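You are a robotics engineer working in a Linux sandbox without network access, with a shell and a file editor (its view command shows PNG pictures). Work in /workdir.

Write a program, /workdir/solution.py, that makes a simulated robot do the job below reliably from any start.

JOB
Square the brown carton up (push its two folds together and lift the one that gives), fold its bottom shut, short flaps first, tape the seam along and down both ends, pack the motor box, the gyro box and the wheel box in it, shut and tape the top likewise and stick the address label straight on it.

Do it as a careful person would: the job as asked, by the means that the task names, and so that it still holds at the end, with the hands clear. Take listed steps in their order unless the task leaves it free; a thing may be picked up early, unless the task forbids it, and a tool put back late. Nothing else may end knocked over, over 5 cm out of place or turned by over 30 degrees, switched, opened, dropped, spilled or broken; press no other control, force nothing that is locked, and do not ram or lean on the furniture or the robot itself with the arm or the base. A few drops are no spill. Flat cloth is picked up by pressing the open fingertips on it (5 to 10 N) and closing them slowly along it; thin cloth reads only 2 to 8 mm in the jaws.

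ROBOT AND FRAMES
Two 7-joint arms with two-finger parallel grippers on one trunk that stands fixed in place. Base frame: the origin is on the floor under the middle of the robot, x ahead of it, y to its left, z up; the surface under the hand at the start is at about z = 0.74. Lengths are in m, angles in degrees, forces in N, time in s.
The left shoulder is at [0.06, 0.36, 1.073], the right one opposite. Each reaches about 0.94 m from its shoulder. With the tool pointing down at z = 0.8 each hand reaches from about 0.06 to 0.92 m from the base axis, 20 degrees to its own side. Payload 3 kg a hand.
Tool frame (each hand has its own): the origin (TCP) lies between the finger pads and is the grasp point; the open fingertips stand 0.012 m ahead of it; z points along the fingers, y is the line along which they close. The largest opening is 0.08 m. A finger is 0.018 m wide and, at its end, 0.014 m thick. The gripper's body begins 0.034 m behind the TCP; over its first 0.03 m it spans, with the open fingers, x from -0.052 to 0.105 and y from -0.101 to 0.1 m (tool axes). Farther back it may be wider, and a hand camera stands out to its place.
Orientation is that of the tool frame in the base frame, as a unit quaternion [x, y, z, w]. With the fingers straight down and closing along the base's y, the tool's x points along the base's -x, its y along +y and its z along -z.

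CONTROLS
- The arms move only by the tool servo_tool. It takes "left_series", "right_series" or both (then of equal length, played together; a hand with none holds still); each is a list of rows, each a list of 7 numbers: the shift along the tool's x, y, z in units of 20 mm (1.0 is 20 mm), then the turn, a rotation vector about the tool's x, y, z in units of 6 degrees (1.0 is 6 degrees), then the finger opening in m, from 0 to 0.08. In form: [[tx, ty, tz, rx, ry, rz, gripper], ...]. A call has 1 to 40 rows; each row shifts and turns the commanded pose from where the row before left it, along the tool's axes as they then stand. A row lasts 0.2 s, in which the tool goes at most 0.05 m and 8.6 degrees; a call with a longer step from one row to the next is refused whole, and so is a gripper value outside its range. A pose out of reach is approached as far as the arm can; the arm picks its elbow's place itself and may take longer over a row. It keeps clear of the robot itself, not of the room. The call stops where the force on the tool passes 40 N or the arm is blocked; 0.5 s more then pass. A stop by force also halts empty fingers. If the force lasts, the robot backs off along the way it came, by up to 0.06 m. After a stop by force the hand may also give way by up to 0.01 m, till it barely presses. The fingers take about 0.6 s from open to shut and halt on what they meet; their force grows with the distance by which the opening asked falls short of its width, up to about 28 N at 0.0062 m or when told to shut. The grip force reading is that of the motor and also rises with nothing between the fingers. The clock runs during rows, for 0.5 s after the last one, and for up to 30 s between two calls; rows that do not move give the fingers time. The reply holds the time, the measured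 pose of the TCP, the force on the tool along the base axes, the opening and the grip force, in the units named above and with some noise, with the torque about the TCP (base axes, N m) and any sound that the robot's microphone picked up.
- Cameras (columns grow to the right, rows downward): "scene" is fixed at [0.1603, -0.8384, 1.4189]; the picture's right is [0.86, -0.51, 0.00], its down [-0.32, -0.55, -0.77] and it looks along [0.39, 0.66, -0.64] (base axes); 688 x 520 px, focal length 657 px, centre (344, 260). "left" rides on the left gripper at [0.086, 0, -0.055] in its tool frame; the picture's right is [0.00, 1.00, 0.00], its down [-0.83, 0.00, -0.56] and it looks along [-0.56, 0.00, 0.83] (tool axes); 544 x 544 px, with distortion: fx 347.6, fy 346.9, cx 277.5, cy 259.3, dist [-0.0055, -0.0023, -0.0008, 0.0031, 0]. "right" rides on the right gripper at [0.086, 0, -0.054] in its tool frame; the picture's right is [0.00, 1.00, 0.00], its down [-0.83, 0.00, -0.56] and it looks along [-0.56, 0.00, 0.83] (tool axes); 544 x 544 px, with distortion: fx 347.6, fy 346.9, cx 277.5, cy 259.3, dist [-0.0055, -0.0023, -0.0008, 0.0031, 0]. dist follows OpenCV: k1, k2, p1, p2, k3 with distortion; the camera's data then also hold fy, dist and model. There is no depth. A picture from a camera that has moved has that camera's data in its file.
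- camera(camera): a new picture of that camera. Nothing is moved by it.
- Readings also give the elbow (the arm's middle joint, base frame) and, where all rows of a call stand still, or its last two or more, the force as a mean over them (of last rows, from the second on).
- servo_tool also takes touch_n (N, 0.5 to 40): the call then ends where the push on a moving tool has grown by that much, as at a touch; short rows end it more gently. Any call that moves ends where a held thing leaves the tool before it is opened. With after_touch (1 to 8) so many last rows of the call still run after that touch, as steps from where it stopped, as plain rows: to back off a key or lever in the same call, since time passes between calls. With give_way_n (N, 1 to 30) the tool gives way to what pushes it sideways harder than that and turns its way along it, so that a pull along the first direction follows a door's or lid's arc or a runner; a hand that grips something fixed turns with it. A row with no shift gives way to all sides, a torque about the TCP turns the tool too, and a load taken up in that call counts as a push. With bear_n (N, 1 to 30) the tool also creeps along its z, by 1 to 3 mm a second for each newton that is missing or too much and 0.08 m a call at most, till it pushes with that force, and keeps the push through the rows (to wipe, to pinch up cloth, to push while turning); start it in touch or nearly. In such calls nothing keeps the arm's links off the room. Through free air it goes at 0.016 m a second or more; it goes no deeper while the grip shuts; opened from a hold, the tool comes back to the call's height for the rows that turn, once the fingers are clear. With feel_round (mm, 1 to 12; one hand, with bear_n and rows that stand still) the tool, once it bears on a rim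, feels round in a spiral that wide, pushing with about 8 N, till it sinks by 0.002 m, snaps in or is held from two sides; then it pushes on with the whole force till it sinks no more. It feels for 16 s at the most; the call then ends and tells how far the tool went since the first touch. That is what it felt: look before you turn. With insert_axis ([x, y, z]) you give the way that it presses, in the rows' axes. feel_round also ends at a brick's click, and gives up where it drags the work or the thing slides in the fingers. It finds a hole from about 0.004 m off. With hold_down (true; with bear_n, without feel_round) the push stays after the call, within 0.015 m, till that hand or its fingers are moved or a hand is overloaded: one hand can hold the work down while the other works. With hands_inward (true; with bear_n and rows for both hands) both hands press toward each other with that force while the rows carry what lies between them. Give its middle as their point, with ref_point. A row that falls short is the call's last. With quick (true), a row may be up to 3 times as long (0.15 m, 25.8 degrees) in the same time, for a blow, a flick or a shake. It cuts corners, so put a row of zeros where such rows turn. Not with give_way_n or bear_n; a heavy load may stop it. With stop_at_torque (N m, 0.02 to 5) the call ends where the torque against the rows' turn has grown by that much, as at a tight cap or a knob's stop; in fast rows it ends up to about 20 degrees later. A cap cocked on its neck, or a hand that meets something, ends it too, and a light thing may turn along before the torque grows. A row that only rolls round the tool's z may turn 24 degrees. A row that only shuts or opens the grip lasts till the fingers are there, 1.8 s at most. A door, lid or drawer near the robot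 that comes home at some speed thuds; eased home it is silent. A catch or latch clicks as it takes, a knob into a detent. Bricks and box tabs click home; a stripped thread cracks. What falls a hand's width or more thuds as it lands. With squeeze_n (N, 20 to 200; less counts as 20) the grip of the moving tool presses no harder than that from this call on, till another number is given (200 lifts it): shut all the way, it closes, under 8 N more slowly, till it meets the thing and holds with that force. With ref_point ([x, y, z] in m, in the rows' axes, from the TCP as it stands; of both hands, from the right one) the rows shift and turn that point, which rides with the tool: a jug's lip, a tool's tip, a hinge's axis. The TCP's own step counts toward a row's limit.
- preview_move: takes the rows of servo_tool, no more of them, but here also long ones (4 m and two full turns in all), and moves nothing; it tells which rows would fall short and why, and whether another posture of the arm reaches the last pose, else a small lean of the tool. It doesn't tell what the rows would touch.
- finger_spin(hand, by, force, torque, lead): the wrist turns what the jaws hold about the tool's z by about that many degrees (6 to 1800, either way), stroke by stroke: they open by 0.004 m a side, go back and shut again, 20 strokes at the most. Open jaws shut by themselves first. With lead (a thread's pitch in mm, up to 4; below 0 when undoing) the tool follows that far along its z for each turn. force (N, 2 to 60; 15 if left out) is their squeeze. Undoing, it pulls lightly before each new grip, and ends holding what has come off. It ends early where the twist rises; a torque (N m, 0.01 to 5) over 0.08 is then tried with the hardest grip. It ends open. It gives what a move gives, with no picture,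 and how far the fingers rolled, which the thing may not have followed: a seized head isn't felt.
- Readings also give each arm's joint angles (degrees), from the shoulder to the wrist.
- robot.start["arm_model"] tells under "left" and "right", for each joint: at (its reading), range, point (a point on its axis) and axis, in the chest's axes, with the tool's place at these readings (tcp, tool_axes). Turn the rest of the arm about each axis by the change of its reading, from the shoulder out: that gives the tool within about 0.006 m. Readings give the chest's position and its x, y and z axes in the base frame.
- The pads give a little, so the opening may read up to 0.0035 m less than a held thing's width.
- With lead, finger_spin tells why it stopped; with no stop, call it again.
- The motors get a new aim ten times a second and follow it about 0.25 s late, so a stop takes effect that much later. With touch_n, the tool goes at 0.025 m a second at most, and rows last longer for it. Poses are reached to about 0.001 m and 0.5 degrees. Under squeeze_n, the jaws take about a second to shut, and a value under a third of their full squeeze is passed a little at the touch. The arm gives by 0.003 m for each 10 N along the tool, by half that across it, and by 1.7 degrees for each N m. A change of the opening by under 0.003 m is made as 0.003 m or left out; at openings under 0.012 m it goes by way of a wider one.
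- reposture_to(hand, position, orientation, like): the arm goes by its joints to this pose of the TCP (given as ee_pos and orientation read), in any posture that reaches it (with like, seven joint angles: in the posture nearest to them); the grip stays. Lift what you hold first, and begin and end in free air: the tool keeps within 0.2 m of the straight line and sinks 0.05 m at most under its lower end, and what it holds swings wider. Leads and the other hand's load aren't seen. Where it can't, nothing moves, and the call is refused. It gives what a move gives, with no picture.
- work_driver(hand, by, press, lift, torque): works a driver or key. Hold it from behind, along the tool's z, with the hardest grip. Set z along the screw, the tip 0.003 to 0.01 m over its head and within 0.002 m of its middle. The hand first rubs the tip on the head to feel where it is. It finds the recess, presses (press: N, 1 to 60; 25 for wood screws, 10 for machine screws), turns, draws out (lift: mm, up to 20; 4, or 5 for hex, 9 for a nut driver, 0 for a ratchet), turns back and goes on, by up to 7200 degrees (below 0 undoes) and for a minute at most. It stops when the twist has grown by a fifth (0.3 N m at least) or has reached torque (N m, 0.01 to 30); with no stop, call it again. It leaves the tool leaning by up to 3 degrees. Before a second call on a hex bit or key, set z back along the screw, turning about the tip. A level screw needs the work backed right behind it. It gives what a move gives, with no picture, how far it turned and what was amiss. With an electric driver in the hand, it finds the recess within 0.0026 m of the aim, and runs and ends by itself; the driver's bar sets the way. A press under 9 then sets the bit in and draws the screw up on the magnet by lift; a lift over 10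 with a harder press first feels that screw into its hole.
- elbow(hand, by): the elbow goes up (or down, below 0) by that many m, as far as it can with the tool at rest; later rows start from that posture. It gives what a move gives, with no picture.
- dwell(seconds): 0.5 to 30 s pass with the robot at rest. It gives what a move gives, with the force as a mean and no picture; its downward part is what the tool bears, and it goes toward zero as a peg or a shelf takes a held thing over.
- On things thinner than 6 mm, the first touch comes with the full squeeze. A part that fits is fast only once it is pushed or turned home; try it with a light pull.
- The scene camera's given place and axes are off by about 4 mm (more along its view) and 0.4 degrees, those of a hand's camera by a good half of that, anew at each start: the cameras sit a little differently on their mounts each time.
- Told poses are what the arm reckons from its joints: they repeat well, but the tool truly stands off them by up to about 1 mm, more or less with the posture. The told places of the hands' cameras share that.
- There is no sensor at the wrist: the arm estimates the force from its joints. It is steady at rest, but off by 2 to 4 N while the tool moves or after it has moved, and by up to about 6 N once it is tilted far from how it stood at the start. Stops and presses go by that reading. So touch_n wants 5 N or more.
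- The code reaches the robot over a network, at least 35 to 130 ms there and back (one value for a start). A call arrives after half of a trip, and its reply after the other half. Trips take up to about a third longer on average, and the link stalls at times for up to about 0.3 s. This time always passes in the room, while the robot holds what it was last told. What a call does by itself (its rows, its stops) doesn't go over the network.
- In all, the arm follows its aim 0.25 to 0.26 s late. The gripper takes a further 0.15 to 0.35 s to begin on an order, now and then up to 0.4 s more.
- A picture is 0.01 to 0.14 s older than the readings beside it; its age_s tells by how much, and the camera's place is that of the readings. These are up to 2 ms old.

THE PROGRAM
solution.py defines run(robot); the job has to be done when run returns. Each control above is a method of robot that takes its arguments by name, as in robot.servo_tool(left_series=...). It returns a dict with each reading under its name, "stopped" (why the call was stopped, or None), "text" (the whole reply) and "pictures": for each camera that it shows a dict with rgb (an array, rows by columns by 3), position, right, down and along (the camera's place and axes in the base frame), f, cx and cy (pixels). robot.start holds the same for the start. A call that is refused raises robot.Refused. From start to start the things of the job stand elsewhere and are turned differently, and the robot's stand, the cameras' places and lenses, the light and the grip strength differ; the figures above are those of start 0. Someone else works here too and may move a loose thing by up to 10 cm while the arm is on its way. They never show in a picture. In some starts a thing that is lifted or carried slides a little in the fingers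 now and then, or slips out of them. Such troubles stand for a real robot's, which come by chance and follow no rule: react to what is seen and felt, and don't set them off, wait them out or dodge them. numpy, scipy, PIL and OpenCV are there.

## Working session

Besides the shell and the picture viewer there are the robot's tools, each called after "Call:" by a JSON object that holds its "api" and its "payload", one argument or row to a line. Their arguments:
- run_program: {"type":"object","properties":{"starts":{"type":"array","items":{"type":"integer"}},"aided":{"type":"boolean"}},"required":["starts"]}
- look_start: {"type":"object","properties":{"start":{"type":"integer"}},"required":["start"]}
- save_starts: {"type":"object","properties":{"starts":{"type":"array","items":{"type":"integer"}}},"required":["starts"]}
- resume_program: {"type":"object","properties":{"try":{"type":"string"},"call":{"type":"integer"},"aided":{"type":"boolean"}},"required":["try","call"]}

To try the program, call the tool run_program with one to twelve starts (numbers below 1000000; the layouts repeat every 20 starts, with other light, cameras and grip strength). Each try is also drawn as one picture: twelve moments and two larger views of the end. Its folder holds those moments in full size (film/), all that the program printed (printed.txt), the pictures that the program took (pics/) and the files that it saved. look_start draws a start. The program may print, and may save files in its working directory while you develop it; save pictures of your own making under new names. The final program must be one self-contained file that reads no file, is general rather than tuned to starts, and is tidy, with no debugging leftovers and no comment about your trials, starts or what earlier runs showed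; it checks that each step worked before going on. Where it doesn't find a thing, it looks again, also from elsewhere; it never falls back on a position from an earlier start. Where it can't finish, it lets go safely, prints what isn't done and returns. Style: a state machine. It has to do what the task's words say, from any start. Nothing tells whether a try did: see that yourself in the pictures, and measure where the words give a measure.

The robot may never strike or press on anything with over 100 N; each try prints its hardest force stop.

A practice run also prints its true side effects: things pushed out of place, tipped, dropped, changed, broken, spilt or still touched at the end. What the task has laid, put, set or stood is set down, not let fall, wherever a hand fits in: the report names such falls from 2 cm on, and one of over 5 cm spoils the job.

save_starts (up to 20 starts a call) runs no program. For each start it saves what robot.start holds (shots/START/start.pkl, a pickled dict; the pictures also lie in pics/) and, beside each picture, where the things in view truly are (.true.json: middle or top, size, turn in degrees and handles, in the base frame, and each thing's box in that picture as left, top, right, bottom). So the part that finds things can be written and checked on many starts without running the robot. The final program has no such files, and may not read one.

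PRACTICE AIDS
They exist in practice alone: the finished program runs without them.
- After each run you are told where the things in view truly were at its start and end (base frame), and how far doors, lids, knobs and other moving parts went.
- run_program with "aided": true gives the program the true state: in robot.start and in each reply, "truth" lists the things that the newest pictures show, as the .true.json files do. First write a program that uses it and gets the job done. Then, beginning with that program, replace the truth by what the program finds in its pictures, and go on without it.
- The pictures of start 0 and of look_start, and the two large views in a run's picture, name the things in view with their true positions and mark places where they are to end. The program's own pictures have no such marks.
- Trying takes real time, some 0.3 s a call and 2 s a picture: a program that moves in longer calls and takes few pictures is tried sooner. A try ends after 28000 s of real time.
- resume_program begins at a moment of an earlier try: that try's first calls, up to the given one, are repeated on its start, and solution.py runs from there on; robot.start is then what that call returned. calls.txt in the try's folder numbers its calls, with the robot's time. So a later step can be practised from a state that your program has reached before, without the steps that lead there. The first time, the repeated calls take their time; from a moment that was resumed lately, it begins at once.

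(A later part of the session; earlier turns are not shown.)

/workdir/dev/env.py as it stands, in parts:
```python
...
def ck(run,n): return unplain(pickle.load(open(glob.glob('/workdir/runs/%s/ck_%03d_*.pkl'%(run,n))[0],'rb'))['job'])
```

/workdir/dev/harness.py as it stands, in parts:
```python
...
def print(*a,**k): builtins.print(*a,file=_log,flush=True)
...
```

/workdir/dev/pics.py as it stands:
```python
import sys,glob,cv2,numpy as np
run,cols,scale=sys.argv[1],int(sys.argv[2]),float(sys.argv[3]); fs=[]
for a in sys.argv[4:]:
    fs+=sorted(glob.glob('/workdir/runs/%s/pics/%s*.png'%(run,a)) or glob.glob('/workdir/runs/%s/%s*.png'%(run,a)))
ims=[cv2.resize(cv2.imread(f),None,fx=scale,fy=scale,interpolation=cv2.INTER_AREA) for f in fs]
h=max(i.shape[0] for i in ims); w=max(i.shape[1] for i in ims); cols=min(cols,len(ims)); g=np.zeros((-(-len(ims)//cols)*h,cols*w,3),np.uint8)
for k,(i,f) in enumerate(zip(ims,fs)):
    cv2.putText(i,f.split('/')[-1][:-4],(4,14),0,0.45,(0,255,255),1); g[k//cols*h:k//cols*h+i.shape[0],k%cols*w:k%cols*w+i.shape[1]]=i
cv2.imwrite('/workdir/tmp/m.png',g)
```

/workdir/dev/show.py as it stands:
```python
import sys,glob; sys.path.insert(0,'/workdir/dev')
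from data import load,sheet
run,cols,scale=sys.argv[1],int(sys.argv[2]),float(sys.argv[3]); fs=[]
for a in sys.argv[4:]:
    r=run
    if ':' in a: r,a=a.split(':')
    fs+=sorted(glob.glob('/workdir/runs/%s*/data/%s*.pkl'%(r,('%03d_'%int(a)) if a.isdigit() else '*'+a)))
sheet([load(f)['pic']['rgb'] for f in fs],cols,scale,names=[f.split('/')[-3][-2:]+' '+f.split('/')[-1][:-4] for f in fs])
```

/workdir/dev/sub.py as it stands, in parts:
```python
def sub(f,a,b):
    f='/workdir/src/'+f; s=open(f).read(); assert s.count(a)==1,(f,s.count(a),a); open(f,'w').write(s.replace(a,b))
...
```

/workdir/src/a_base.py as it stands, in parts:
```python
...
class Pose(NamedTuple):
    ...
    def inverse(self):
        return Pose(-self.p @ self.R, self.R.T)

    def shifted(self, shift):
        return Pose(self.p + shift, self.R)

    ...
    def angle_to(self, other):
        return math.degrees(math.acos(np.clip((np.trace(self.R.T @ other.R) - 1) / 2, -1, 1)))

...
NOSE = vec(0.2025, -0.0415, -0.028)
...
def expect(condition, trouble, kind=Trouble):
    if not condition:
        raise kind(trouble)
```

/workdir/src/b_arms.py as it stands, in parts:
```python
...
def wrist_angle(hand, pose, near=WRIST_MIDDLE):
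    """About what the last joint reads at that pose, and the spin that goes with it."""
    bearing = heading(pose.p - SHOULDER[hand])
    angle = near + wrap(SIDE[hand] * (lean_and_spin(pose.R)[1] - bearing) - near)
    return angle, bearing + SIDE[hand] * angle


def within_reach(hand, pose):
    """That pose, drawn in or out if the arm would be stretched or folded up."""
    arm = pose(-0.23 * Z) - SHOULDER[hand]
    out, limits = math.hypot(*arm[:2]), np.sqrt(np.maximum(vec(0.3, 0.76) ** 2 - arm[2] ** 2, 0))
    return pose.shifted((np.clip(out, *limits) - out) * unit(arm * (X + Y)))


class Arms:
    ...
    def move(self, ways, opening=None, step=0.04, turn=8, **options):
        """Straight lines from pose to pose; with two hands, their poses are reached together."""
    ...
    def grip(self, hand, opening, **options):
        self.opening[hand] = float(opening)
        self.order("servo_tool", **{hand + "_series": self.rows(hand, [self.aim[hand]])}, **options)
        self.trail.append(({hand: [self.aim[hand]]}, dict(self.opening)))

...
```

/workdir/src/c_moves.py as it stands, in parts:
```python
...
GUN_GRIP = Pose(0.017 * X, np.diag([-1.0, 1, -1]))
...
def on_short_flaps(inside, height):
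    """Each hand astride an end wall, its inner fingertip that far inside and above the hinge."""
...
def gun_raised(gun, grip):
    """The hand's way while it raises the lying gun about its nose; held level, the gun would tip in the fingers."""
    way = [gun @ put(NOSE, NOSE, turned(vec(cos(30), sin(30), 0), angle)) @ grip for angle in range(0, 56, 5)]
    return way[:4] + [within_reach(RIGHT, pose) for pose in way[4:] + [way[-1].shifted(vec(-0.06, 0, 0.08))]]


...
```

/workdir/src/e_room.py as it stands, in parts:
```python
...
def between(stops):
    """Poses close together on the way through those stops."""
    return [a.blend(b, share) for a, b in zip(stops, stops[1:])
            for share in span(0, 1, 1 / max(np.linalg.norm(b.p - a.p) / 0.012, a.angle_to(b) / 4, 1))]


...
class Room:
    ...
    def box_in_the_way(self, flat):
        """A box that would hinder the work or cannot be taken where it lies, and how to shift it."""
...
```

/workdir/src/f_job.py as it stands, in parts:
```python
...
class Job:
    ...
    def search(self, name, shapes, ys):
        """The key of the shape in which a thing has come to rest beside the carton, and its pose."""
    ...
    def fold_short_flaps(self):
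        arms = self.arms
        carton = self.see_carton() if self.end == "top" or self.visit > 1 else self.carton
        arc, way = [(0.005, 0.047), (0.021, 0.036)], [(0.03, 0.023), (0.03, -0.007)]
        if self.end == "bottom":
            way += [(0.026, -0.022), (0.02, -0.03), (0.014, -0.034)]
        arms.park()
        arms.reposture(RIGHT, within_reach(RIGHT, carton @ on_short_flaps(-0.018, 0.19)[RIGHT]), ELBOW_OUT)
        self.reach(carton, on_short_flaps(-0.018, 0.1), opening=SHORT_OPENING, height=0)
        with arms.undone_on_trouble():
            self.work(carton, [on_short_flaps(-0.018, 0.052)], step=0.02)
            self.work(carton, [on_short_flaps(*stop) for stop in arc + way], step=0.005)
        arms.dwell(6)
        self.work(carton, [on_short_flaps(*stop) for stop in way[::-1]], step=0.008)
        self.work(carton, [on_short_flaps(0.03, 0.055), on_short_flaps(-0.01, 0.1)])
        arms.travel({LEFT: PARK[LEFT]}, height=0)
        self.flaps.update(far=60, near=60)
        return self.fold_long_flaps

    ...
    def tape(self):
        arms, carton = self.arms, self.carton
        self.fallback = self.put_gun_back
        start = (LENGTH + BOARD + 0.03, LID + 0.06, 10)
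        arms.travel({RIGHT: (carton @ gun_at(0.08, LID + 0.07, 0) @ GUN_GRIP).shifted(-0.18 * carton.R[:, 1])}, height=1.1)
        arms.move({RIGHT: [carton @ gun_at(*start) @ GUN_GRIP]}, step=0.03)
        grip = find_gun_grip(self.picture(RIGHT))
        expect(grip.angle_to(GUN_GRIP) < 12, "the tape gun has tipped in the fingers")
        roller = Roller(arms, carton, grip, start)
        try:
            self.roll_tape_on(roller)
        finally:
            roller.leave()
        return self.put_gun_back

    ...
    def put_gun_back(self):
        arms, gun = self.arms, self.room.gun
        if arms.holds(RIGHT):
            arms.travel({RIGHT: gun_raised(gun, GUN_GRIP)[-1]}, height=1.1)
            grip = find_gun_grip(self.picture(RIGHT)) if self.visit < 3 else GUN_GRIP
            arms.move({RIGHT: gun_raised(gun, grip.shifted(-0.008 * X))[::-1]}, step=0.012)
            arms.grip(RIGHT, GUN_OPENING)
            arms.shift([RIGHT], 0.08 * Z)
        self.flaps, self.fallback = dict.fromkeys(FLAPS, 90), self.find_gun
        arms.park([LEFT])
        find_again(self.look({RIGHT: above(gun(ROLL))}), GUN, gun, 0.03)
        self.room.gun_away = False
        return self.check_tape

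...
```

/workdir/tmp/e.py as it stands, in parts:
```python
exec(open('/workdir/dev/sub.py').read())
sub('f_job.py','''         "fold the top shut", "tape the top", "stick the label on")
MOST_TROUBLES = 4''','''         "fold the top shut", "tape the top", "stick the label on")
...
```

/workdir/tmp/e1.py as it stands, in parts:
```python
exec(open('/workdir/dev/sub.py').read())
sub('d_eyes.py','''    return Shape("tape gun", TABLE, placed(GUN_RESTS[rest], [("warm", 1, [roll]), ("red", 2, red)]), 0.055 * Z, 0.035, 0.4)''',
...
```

```bash
cd /workdir; python3 dev/pics.py 135_start121 3 0.8 535 537 539 543 545 547; sed -n 95,110p runs/135_start121/log.txt | cut -c1-200; cat tmp/plan.py >/dev/null; python3 - <<'E'
exec(open('/workdir/dev/env.py').read())
c=ck('135_start121',478); r=c['room']; print(r.gun.p,r.gun.yaw,c['carton'].p,c['carton'].yaw,r.front,r.leaflet.p)
w=gun_raised(r.gun,GUN_GRIP.shifted(-0.008*X))[::-1]
for p in w: print(p.p,(p@GUN_GRIP.inverse())(NOSE))
E
```

```text
   398 carton at 0.500 -0.271 28 flaps 0 -2 -49 -47 (-0 -0 -48 -48) err  -0.0  -1.9   0.4 sh 87.1 q0.73
== fold_long_flaps call 409 t=842
   414 carton at 0.500 -0.271 29 flaps 60 60 -49 -47 (59 57 -48 -48) err   0.7  -1.3   0.8 sh 87.1 q0.82
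== hold_shut call 425 t=893
   430 carton at 0.498 -0.269 31 flaps 78 78 52 50 (88 88 50 50) err  -0.3  -0.4   1.8 sh 88.8 q0.94
   438 carton at 0.496 -0.271 29 flaps 90 90 90 90 (90 90 90 90) err  -2.8  -0.9   0.3 sh 88.8 q0.92
== take_gun call 439 t=925
   442 tape gun at 0.494 -0.582 12  q0.91
   445 tape gun at 0.494 -0.581 12 err   1.0  -0.2   1.0 q0.86
== tape call 449 t=944
      r [grip force] 27.3
   SOUND 456 ['snap, rip']
   SOUND 472 ['rip, snap, rip']
   SOUND 475 ['snap']
   roller skew 0 slid 4.9 gap 25.4
== put_gun_back call 478 t=1004
[ 0.494 -0.581  0.769] 11.966797107312118 [ 0.497 -0.27   0.786] 30.36907909739173 0.24800000000000005 [ 0.736 -0.2    0.74 ]
[ 0.496 -0.638  0.946] [ 0.634 -0.583  0.824]
[ 0.556 -0.638  0.866] [ 0.694 -0.583  0.744]
[ 0.549 -0.63   0.861] [ 0.694 -0.582  0.744]
[ 0.542 -0.623  0.855] [ 0.694 -0.582  0.744]
[ 0.536 -0.616  0.848] [ 0.693 -0.582  0.744]
[ 0.53  -0.609  0.84 ] [ 0.693 -0.582  0.743]
[ 0.524 -0.603  0.832] [ 0.693 -0.582  0.743]
[ 0.519 -0.597  0.822] [ 0.693 -0.582  0.743]
[ 0.515 -0.592  0.813] [ 0.693 -0.581  0.742]
[ 0.511 -0.588  0.802] [ 0.693 -0.581  0.742]
[ 0.507 -0.584  0.792] [ 0.693 -0.581  0.742]
[ 0.505 -0.581  0.78 ] [ 0.693 -0.581  0.741]
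[ 0.503 -0.579  0.769] [ 0.693 -0.581  0.741]
```

View /workdir/tmp/m.png

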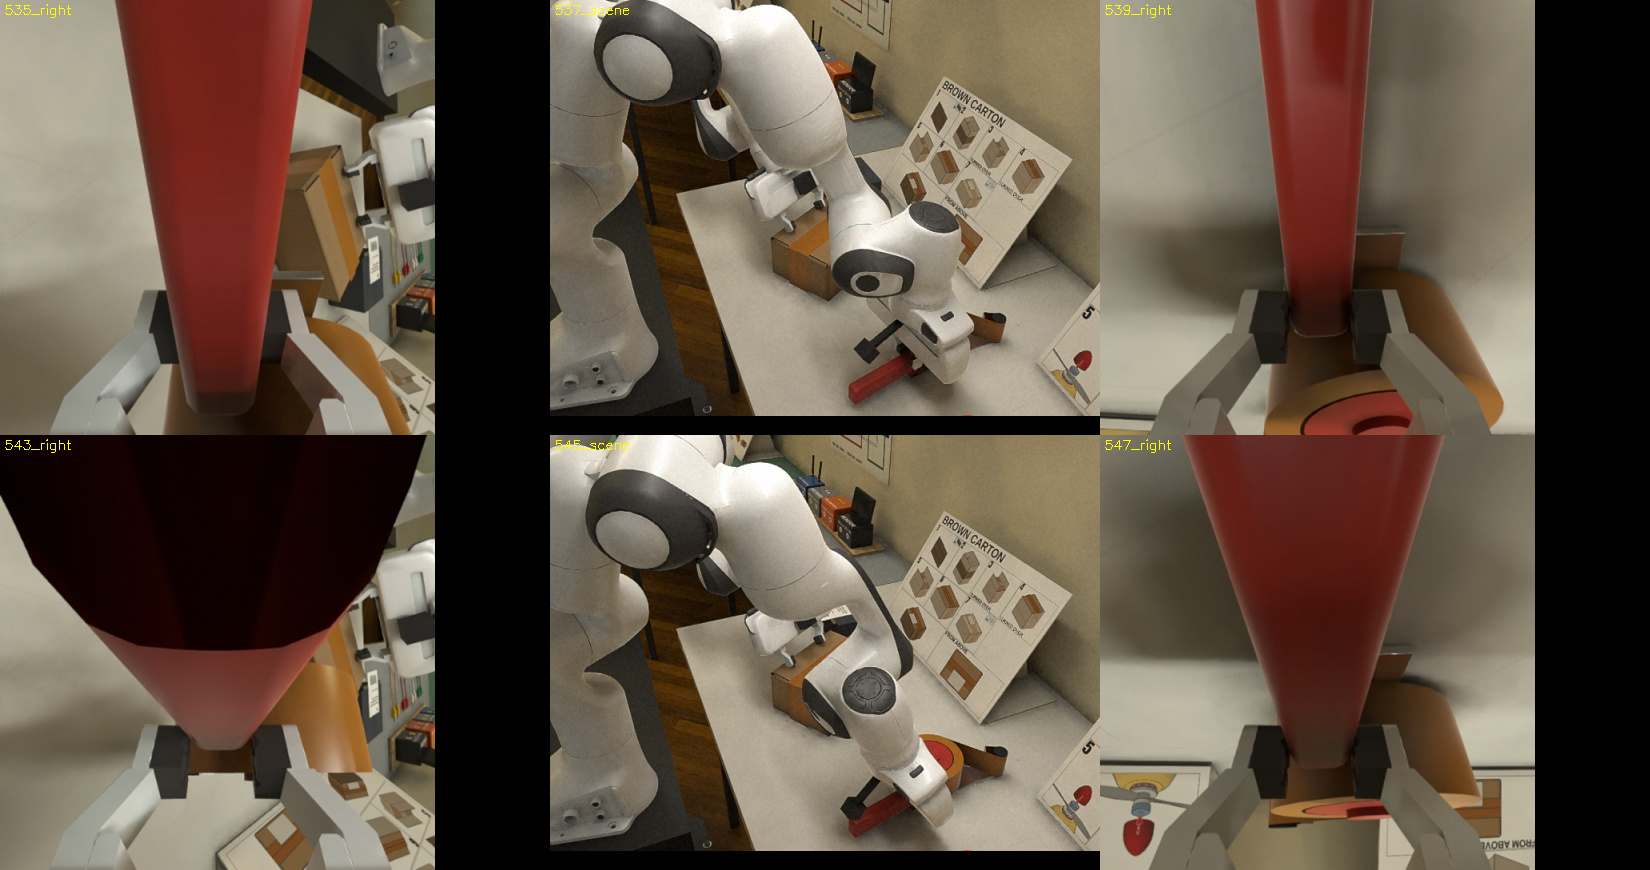

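```bash
cd /workdir; grep -n "fold_short_flaps call 437" -B3 -A14 runs/135_start120/log.txt | cut -c1-220; sed -n '435,456p' runs/135_start120/calls.txt | tr '\n' ';'; echo; grep -l "found no way" runs/*/log.txt; python3 - <<'E'
exec(open('/workdir/dev/env.py').read())
c=ck('135_start120',437); C=c['carton']; print(C.p,C.yaw)
p=C@on_short_flaps(-0.018,0.19)[RIGHT]; print(p.p,within_reach(RIGHT,p).p,p.R, wrist_angle(RIGHT,p))
E
cat dev/kin.py | head -70
```

```text
127-   421 wheel box at 0.478 0.025 94 err  -0.1  -0.7  -0.0 q0.95
128-   424 wheel box at 0.476 0.025 95 err   0.3   0.5   0.5 q1.00
129-   in hand wheel box [-1.2  0.   2.5] 2.3 q0.70 true [0.7 0.2 1.7] tilt 3
130:== fold_short_flaps call 437 t=865
131-   442 carton at 0.489 -0.266 29 flaps 0 -2 -47 -49 (-0 -0 -49 -49) err  -0.0   1.9   1.0 sh 87.2 q0.73
132-fold_short_flaps: the robot refused: it found no way there; nothing moved
133-  448 t=879  l[0.441 0.240 1.080] F[-0 0 1] g79.5 j4=144| r[0.440 -0.520 1.079] F[1 -0 1] g79.9 j4=142|  bbf=90 btf=-48.7 ftf=-49.3 lbf=89.9 lw=87.2 | C [0.454, -0.208, 0.786] yaw 28.0 tilt 90
134-      l [ 15 -27   2 144   1  62  16] elbow [-0.01  0.37  1.39]
135-      r [-14 -24  -8 142  -4  62 -20] elbow [ 0.   -0.36  1.4 ]
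136-== fold_short_flaps call 449 t=880
137-   454 carton at 0.488 -0.266 29 flaps 0 -2 -47 -49 (-0 -0 -49 -49) err  -0.1   2.1   1.0 sh 87.2 q0.73
138-== fold_long_flaps call 464 t=919
139-   469 carton at 0.488 -0.267 29 flaps 60 60 -49 -49 (59 57 -49 -49) err  -0.8   1.2   0.1 sh 87.2 q0.81
140-== hold_shut call 480 t=969
141-   485 carton at 0.488 -0.265 31 flaps 76 76 52 52 (88 88 50 50) err  -0.5   1.6   1.9 sh 88.5 q0.92
142-   493 carton at 0.485 -0.266 29 flaps 90 90 90 90 (90 90 90 90) err  -4.0   2.6  -0.7 sh 88.5 q0.92
143-== take_gun call 494 t=998
144-   497 tape gun at 0.501 -0.548 -3 err   1.1   0.8   0.7 q0.95
435 864.2 s dwell;436 864.2 s camera;437 865.4 s dwell;438 870.3 s servo_tool;439 871.4 s dwell;440 871.4 s camera;441 872.5 s dwell;442 872.6 s camera;443 877.5 s servo_tool;444 878.7 s reposture_to;445 878.8 s camera;446 878.9 s camera;447 878.9 s camera;448 880.0 s dwell;449 884.0 s servo_tool;450 885.0 s dwell;451 885.1 s camera;452 886.2 s dwell;453 886.2 s camera;454 891.1 s servo_tool;455 894.4 s reposture_to;456 899.3 s servo_tool;
runs/076_start42/log.txt
runs/135_start120/log.txt
[ 0.488 -0.266  0.786] 28.87776127740142
[ 0.615 -0.201  1.02 ] [ 0.615 -0.201  1.02 ] [[ 0.376 -0.833 -0.407]
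 [-0.879 -0.459  0.129]
 [-0.294  0.309 -0.905]] (-99.99428465732966, 116.00376247654762)
import pickle,numpy as np,math
from scipy.spatial.transform import Rotation as Rot
np.set_printoptions(suppress=True,precision=3,linewidth=200)
_M=pickle.load(open('/workdir/shots/0/start.pkl','rb'))['arm_model']
CH=np.array([0,0,1.073])
def V(*a): return np.array(a,float)
def unit(v): v=np.asarray(v,float); return v/np.linalg.norm(v)
def rod(a,t):
    K=np.array([[0,-a[2],a[1]],[a[2],0,-a[0]],[-a[1],a[0],0]]); return np.eye(3)+math.sin(t)*K+(1-math.cos(t))*K@K
def rot(a,d): return rod(unit(a),math.radians(d))
def frame(z, x=None, y=None):
    z=unit(z)
    if x is not None:
        x=np.asarray(x,float); x=unit(x-z*(x@z)); y=np.cross(z,x)
    else:
        y=np.asarray(y,float); y=unit(y-z*(y@z)); x=np.cross(y,z)
    return np.column_stack([x,y,z])
X,Y,Z=np.eye(3); DOWN=frame(-Z,x=-X)
class Arm:
    def __init__(s,h):
        m=_M[h]; s.at=np.array(m['at']); s.lim=np.array(m['range']); s.P=np.array(m['point'])+CH; s.A=np.array([unit(a) for a in m['axis']])
        s.tcp=np.array(m['tcp'])+CH; s.R=Rot.from_matrix(np.array(m['tool_axes']).T).as_matrix(); s.h=h
        s.home=V(10,0,0,130,0,55,10)
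    def fk(s,q):
        R=np.eye(3); t=np.zeros(3); P=[];A=[]
        for i in range(7):
            P.append(R@s.P[i]+t); A.append(R@s.A[i])
            r=rod(s.A[i],math.radians(q[i]-s.at[i])); t=R@(s.P[i]-r@s.P[i])+t; R=R@r
        return R@s.tcp+t,R@s.R,np.array(P),np.array(A)
    def ik(s,p,R,q,n=60,bias=0.0):
        q=np.array(q,float)
        for it in range(n):
            pp,RR,P,A=s.fk(q); e=np.r_[p-pp,0.2*Rot.from_matrix(R@RR.T).as_rotvec()]
            if np.linalg.norm(e)<2e-4 and (bias==0 or it>25): return q,True
            J=np.vstack([np.cross(A,pp-P).T,0.2*A.T]); Ji=J.T@np.linalg.inv(J@J.T+1e-4*np.eye(6))
            dq=np.degrees(Ji@e)
            if bias:
                mid=s.lim.mean(1); half=(s.lim[:,1]-s.lim[:,0])/2; u=(q-mid)/half
                dq+=(np.eye(7)-Ji@J)@(-bias*(u**5*60+ (q-s.home)/half*np.array([1,.3,2,.3,.3,.3,0])*3)) *(it<22)
            dq*=min(1,15/max(1e-9,abs(dq).max())); q=np.clip(q+dq,s.lim[:,0]+1,s.lim[:,1]-1)
        return q,np.linalg.norm(e)<1e-3
    def margin(s,q): return np.minimum(q-s.lim[:,0],s.lim[:,1]-q).min()
    def path(s,poses,q=None,bias=1.0,show=True):
        q=s.home if q is None else q; out=[]; p0,R0=s.fk(q)[:2]
        for p,R in poses:
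            w=Rot.from_matrix(R0.T@R).as_rotvec(); n=int(max(np.linalg.norm(p-p0)/0.04,np.degrees(np.linalg.norm(w))/10))+1; good=True
            for k in range(1,n+1):
                q,ok=s.ik(p0+(p-p0)*k/n,R0@Rot.from_rotvec(w*k/n).as_matrix(),q,bias=bias); good&=ok
            p0,R0=p,R; out.append((q,ok))
            if show:
                P=s.fk(q)[2]; print(s.h[0],'ok ' if good else ('end' if ok else 'BAD'),np.round(q).astype(int),'m%3d'%s.margin(q),'elb',P[3].round(2),'wr',P[4].round(2))
        return out
    def capsules(s,q):
        p,R,P,A=s.fk(q)
        return [(P[0],P[2],0.065),(P[2],P[3],0.065),(P[3],P[4],0.065),(P[4],P[6]-R[:,2]*0.107,0.06),(P[6]-R[:,2]*0.14,P[6]-R[:,2]*0.03,0.05)]
L=Arm('left'); Rr=Arm('right')
```

```bash
cd /workdir; sed -n 1,32p runs/135_start112/log.txt | cut -c1-170; sed -n '13,36p' runs/135_start112/calls.txt | tr '\n' ';'; python3 - <<'E'
exec(open('/workdir/dev/env.py').read())
for n in (13,25):
    c=ck('135_start112',n); r=c['room']
    name,way,touch,op=r.box_in_the_way(c['flat'])
    print(name,[(p.p,round(p.yaw)) for p in way],touch.p,touch.R[:,2],op,len(between(way)))
    print({k:(v.p,round(v.yaw)) for k,v in r.boxes.items()},r.feeder.p,r.feeder.yaw,r.left,r.front)
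E
python3 dev/show.py 135_start112 4 0.7 17 24 29 36
```

```text
== survey call 1 t=1
   11 carton at 0.395 -0.219 86 err   1.2  -1.3   0.0 q0.97
   11 tape gun at 0.498 -0.486 -8 err   2.0  -0.8   0.7 q0.92
   11 label feeder at 0.660 0.044 -4 err   1.1  -1.3  -0.3 q0.70
   11 motor box at 0.372 0.034 132 err   1.1   1.2   2.0 q0.70
   11 gyro box at 0.375 0.146 137 err   0.2   0.5  -0.2 q0.90
   11 wheel box at 0.479 0.034 43 err   0.7   1.3  -0.1 q0.90
== make_room call 13 t=14
   16 wheel box at 0.478 0.035 43 err   0.1  -0.7  -0.0 q0.98
   STOP 19 stopped in row 15 (left hand): the force on the tool passed its limit at 40 N (the readings are from after the stop); the commanded pose is now the measured on
   24 wheel box at 0.505 0.104 97 err   0.9   0.6   1.0 q0.92
== make_room call 25 t=36
   28 wheel box at 0.504 0.105 97 err   0.4  -0.2   0.6 q0.98
   STOP 31 stopped in row 6 (left hand): the force on the tool passed its limit at 40 N (the readings are from after the stop); the commanded pose is now the measured one
   36 wheel box at 0.524 0.122 97 err   0.7   0.5   0.0 q0.92
== make_room call 37 t=54
== place_flat call 39 t=58
   42 carton at 0.394 -0.218 86 err   0.3  -2.5  -0.1 q0.98
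   45 carton at 0.403 -0.221 -90 err   3.0   6.6   4.0 q0.87
== place_flat call 50 t=74
   53 carton at 0.443 -0.202 80 err   0.2  -0.3   0.5 q0.97
== square_up call 54 t=79
   59 carton at 0.442 -0.200 -100 err  -1.4  -1.4   0.1 q0.80
== place_tube call 74 t=134
   79 tube at 0.450 -0.169 -99 shear -1.4 err  -2.1   0.4   0.6 (-1.0) q0.83
== place_tube call 90 t=166
   95 tube at 0.530 -0.158 -92 shear 0.2 err  -1.7  -0.2   0.5 (-0.1) q0.82
== stand_up call 96 t=176
== turn_to_bench call 110 t=210
   115 carton at 0.583 -0.260 82 flaps 0 0 -2 0 (0 -0 0 0) err   0.8  -1.3   0.5 sh 90.3 q0.83
== turn_to_bench call 123 t=237
   128 carton at 0.522 -0.170 16 flaps -2 0 -2 0 (0 -0 0 -1) err   0.0   1.1   1.0 sh 88.0 q0.95
13 13.9 s dwell;14 20.9 s servo_tool;15 21.9 s dwell;16 22.0 s camera;17 23.4 s servo_tool;18 24.6 s servo_tool;19 28.0 s servo_tool;20 29.7 s servo_tool;21 30.9 s servo_tool;22 33.3 s servo_tool;23 34.3 s dwell;24 34.4 s camera;25 35.5 s dwell;26 41.2 s servo_tool;27 42.2 s dwell;28 42.3 s camera;29 43.7 s servo_tool;30 44.9 s servo_tool;31 46.6 s servo_tool;32 48.2 s servo_tool;33 49.4 s servo_tool;34 51.5 s servo_tool;35 52.6 s dwell;36 52.7 s camera;wheel box [(array([0.479, 0.034, 0.   ]), 43), (array([0.499, 0.114, 0.   ]), 103)] [0.    0.    0.782] [ 0.  0. -1.] 0.05399999999999999 15
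{'motor box': (array([0.372, 0.034, 0.758]), 132), 'gyro box': (array([0.375, 0.146, 0.753]), 137), 'wheel box': (array([0.479, 0.034, 0.755]), 43)} [0.66  0.044 0.815] -4.335338440007604 0.21499999999999986 0.2990000000000001
wheel box [(array([0.505, 0.104, 0.   ]), 97), (array([0.525, 0.124, 0.   ]), 97)] [0.    0.    0.782] [ 0.  0. -1.] 0.05399999999999999 3
{'motor box': (array([0.372, 0.034, 0.758]), 132), 'gyro box': (array([0.375, 0.146, 0.753]), 137), 'wheel box': (array([0.505, 0.104, 0.755]), 97)} [0.66  0.044 0.815] -4.335338440007604 0.21499999999999986 0.2990000000000001
```

View /workdir/tmp/m.png

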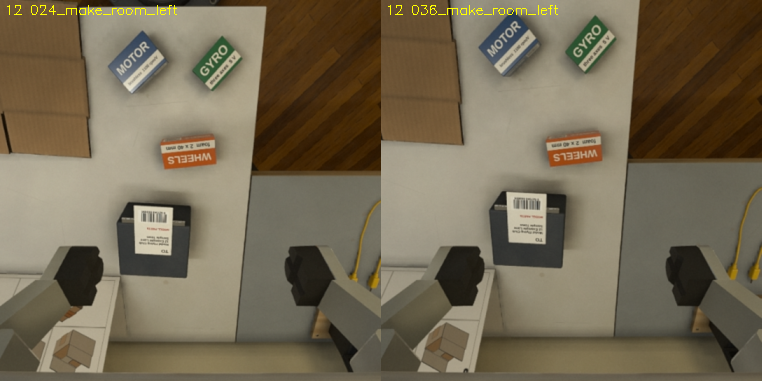

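```bash
cd /workdir; python3 - <<'E'
import glob,re
for f in sorted(glob.glob('runs/1[0-3]*/log.txt')+glob.glob('runs/09*/log.txt')):
    s=open(f).read()
    for part in s.split('== ')[1:]:
        if part.startswith('tape call'):
            m=re.search(r'in hand red .*\] (\S+) q',part); t=re.search(r'\ntape: (.*)',part)
            if (m and float(m[1])>3) or t: print(f.split('/')[1],m and m[1],t and t[1][:60],re.findall(r'grip force\] (\S+)',part))
E
grep -h "^[a-z_]*: " runs/1[0-3][0-9]*/log.txt | cut -c1-75 | sed 's/row [0-9]*/row N/' | sort | uniq -c | sort -rn | head -50
```

```text
098_start55 None the tape was not cut []
100_start63 2.1 the tape was not cut ['35.6']
100_start81 None a thing has slipped out of the fingers ['25.9']
105_start71 3.2 None ['30.2']
105_start90 12.2 the tape gun has tipped in the fingers ['38.3']
135_start121 10.3 the tape did not stick ['27.2']
     18 survey: the carton was not found
     11 put_gun_back: the tape gun was not found
     11 place_tube: the carton is not square
      8 take_gun: the tape gun was not found
      7 put_gun_back: a thing has slipped out of the fingers
      7 find_gun: the tape gun was not found
      6 check_tape: the tape does not hold the seam from end to end
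      5 take_label: the left hand fell short
      5 fold_short_flaps: a move was stopped in row N (right hand): the force on th
      4 take_label: the label feeder has moved
      4 take_gun: a move was stopped in row N (right hand): the force on the tool 
      4 square_up: test
      4 square_up: a move was stopped in row N (left hand): the arm was blocked (h
      4 place_tube: the carton was not found
      4 pack: a thing has slipped out of the fingers
      4 find_gun: a move was stopped in row N (right hand): the force on the tool p
      3 square_up: the carton was not found
      3 square_up: a move was stopped in row N (left hand): the force on the tool p
      3 put_gun_back: a move was stopped in row N (right hand): the force on the t
      3 place_flat: the carton has moved
      3 find_gun: a thing has slipped out of the fingers
      2 tape: the tape was not cut
      2 take_gun: a thing has slipped out of the fingers
      2 square_up: a move was stopped in row N (right hand): the force on the tool 
      2 square_again: a move was stopped in row N (left hand): the force on the to
      2 put_gun_back: the tape gun has moved
      2 place_tube: the carton is not between the hands
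      2 place_flat: a move was stopped in row N (right hand): the force on the tool
      2 pack: the wheel box was not found
      2 make_room: the motor box has moved
      2 make_room: the gyro box was not found
      2 find_gun: the tape gun was missed
      1 tape: the tape gun has tipped in the fingers
      1 tape: the tape did not stick
      1 tape: a thing has slipped out of the fingers
      1 square_up: a move was stopped in row N (left hand): the force on the tool 
      1 press_label: a move was stopped in row N (right hand): the force on the too
      1 place_tube: the right hand fell short
      1 place_tube: the left hand fell short
      1 place_tube: a move was stopped in row N (left hand): the arm was blocked (a
      1 pack: the motor box was not found
      1 pack: the left hand fell short
      1 pack: the gyro box was not found
      1 pack: a move was stopped in row N (left hand): the force on the tool passed
      1 make_room: the wheel box has moved
      1 make_room: a move was stopped in row N (left hand): the force on the tool p
      1 hold_shut: a long flap stayed up
      1 fold_short_flaps: the robot refused: it found no way there; nothing moved
      1 fold_short_flaps: a move was stopped in row N (right hand): the force on t
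      1 fold_short_flaps: a move was stopped in row N (left hand): the force on the
```

```bash
cd /workdir; python3 - <<'E'
exec(open('/workdir/dev/sub.py').read())
sub('f_job.py','expect(grip.angle_to(GUN_GRIP) < 12,','expect(grip.angle_to(GUN_GRIP) < 7,')
sub('f_job.py','''            arms.move({RIGHT: gun_raised(gun, grip.shifted(-0.008 * X))[::-1]}, step=0.012)
''','''            way = gun_raised(gun, grip.shifted(-0.008 * X))[::-1]
            arms.move({RIGHT: way[:-2]}, step=0.012)
            arms.move({RIGHT: way[-2:]}, step=0.004, touch_n=15)
''')
sub('f_job.py','on_short_flaps(-0.018, 0.19)[RIGHT]','on_short_flaps(-0.018, 0.17 + 0.02 * self.visit)[RIGHT]')
E
cat > dev/final.sh <<'E'
#!/bin/bash
cd /workdir; cat src/a_base.py src/b_arms.py src/c_moves.py src/d_eyes.py src/e_room.py src/f_job.py > solution.py
OMP_NUM_THREADS=1 python3 -c "import runpy,os; os.chdir('/tmp'); runpy.run_path('/workdir/solution.py')" || echo BUILD BROKEN
python3 - <<'P'
import ast,collections,re
s=open('/workdir/solution.py').read(); t=ast.parse(s); used=collections.Counter(); defs=[]
for n in ast.walk(t):
    if isinstance(n,ast.Name) and isinstance(n.ctx,ast.Load): used[n.id]+=1
    if isinstance(n,ast.Attribute) and isinstance(n.ctx,ast.Load): used[n.attr]+=1
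    if isinstance(n,(ast.FunctionDef,ast.ClassDef)): defs.append(n.name)
    if isinstance(n,ast.Name) and isinstance(n.ctx,ast.Store): defs.append(n.id)
    if isinstance(n,ast.Attribute) and isinstance(n.ctx,ast.Store): defs.append(n.attr)
    if isinstance(n,ast.alias): defs.append(n.asname or n.name)
print('unused:',sorted({d for d in defs if not used[d] and not d.startswith('_')}))
for n in ast.walk(t):
    if isinstance(n,ast.FunctionDef):
        loads={m.id for m in ast.walk(n) if isinstance(m,ast.Name) and isinstance(m.ctx,ast.Load)}
        st={m.id for m in ast.walk(n) if isinstance(m,ast.Name) and isinstance(m.ctx,ast.Store)}|{a.arg for a in n.args.args}
        u=st-loads-{'_','self'}
        if u: print('unused in',n.name,u)
L=s.split('\n'); print(len(L),'lines; longest',max(map(len,L)),'; over 130:',sum(len(l)>130 for l in L))
P
E
chmod +x dev/final.sh; dev/final.sh
```

```text
unused: []
2173 lines; longest 151 ; over 130: 21
```

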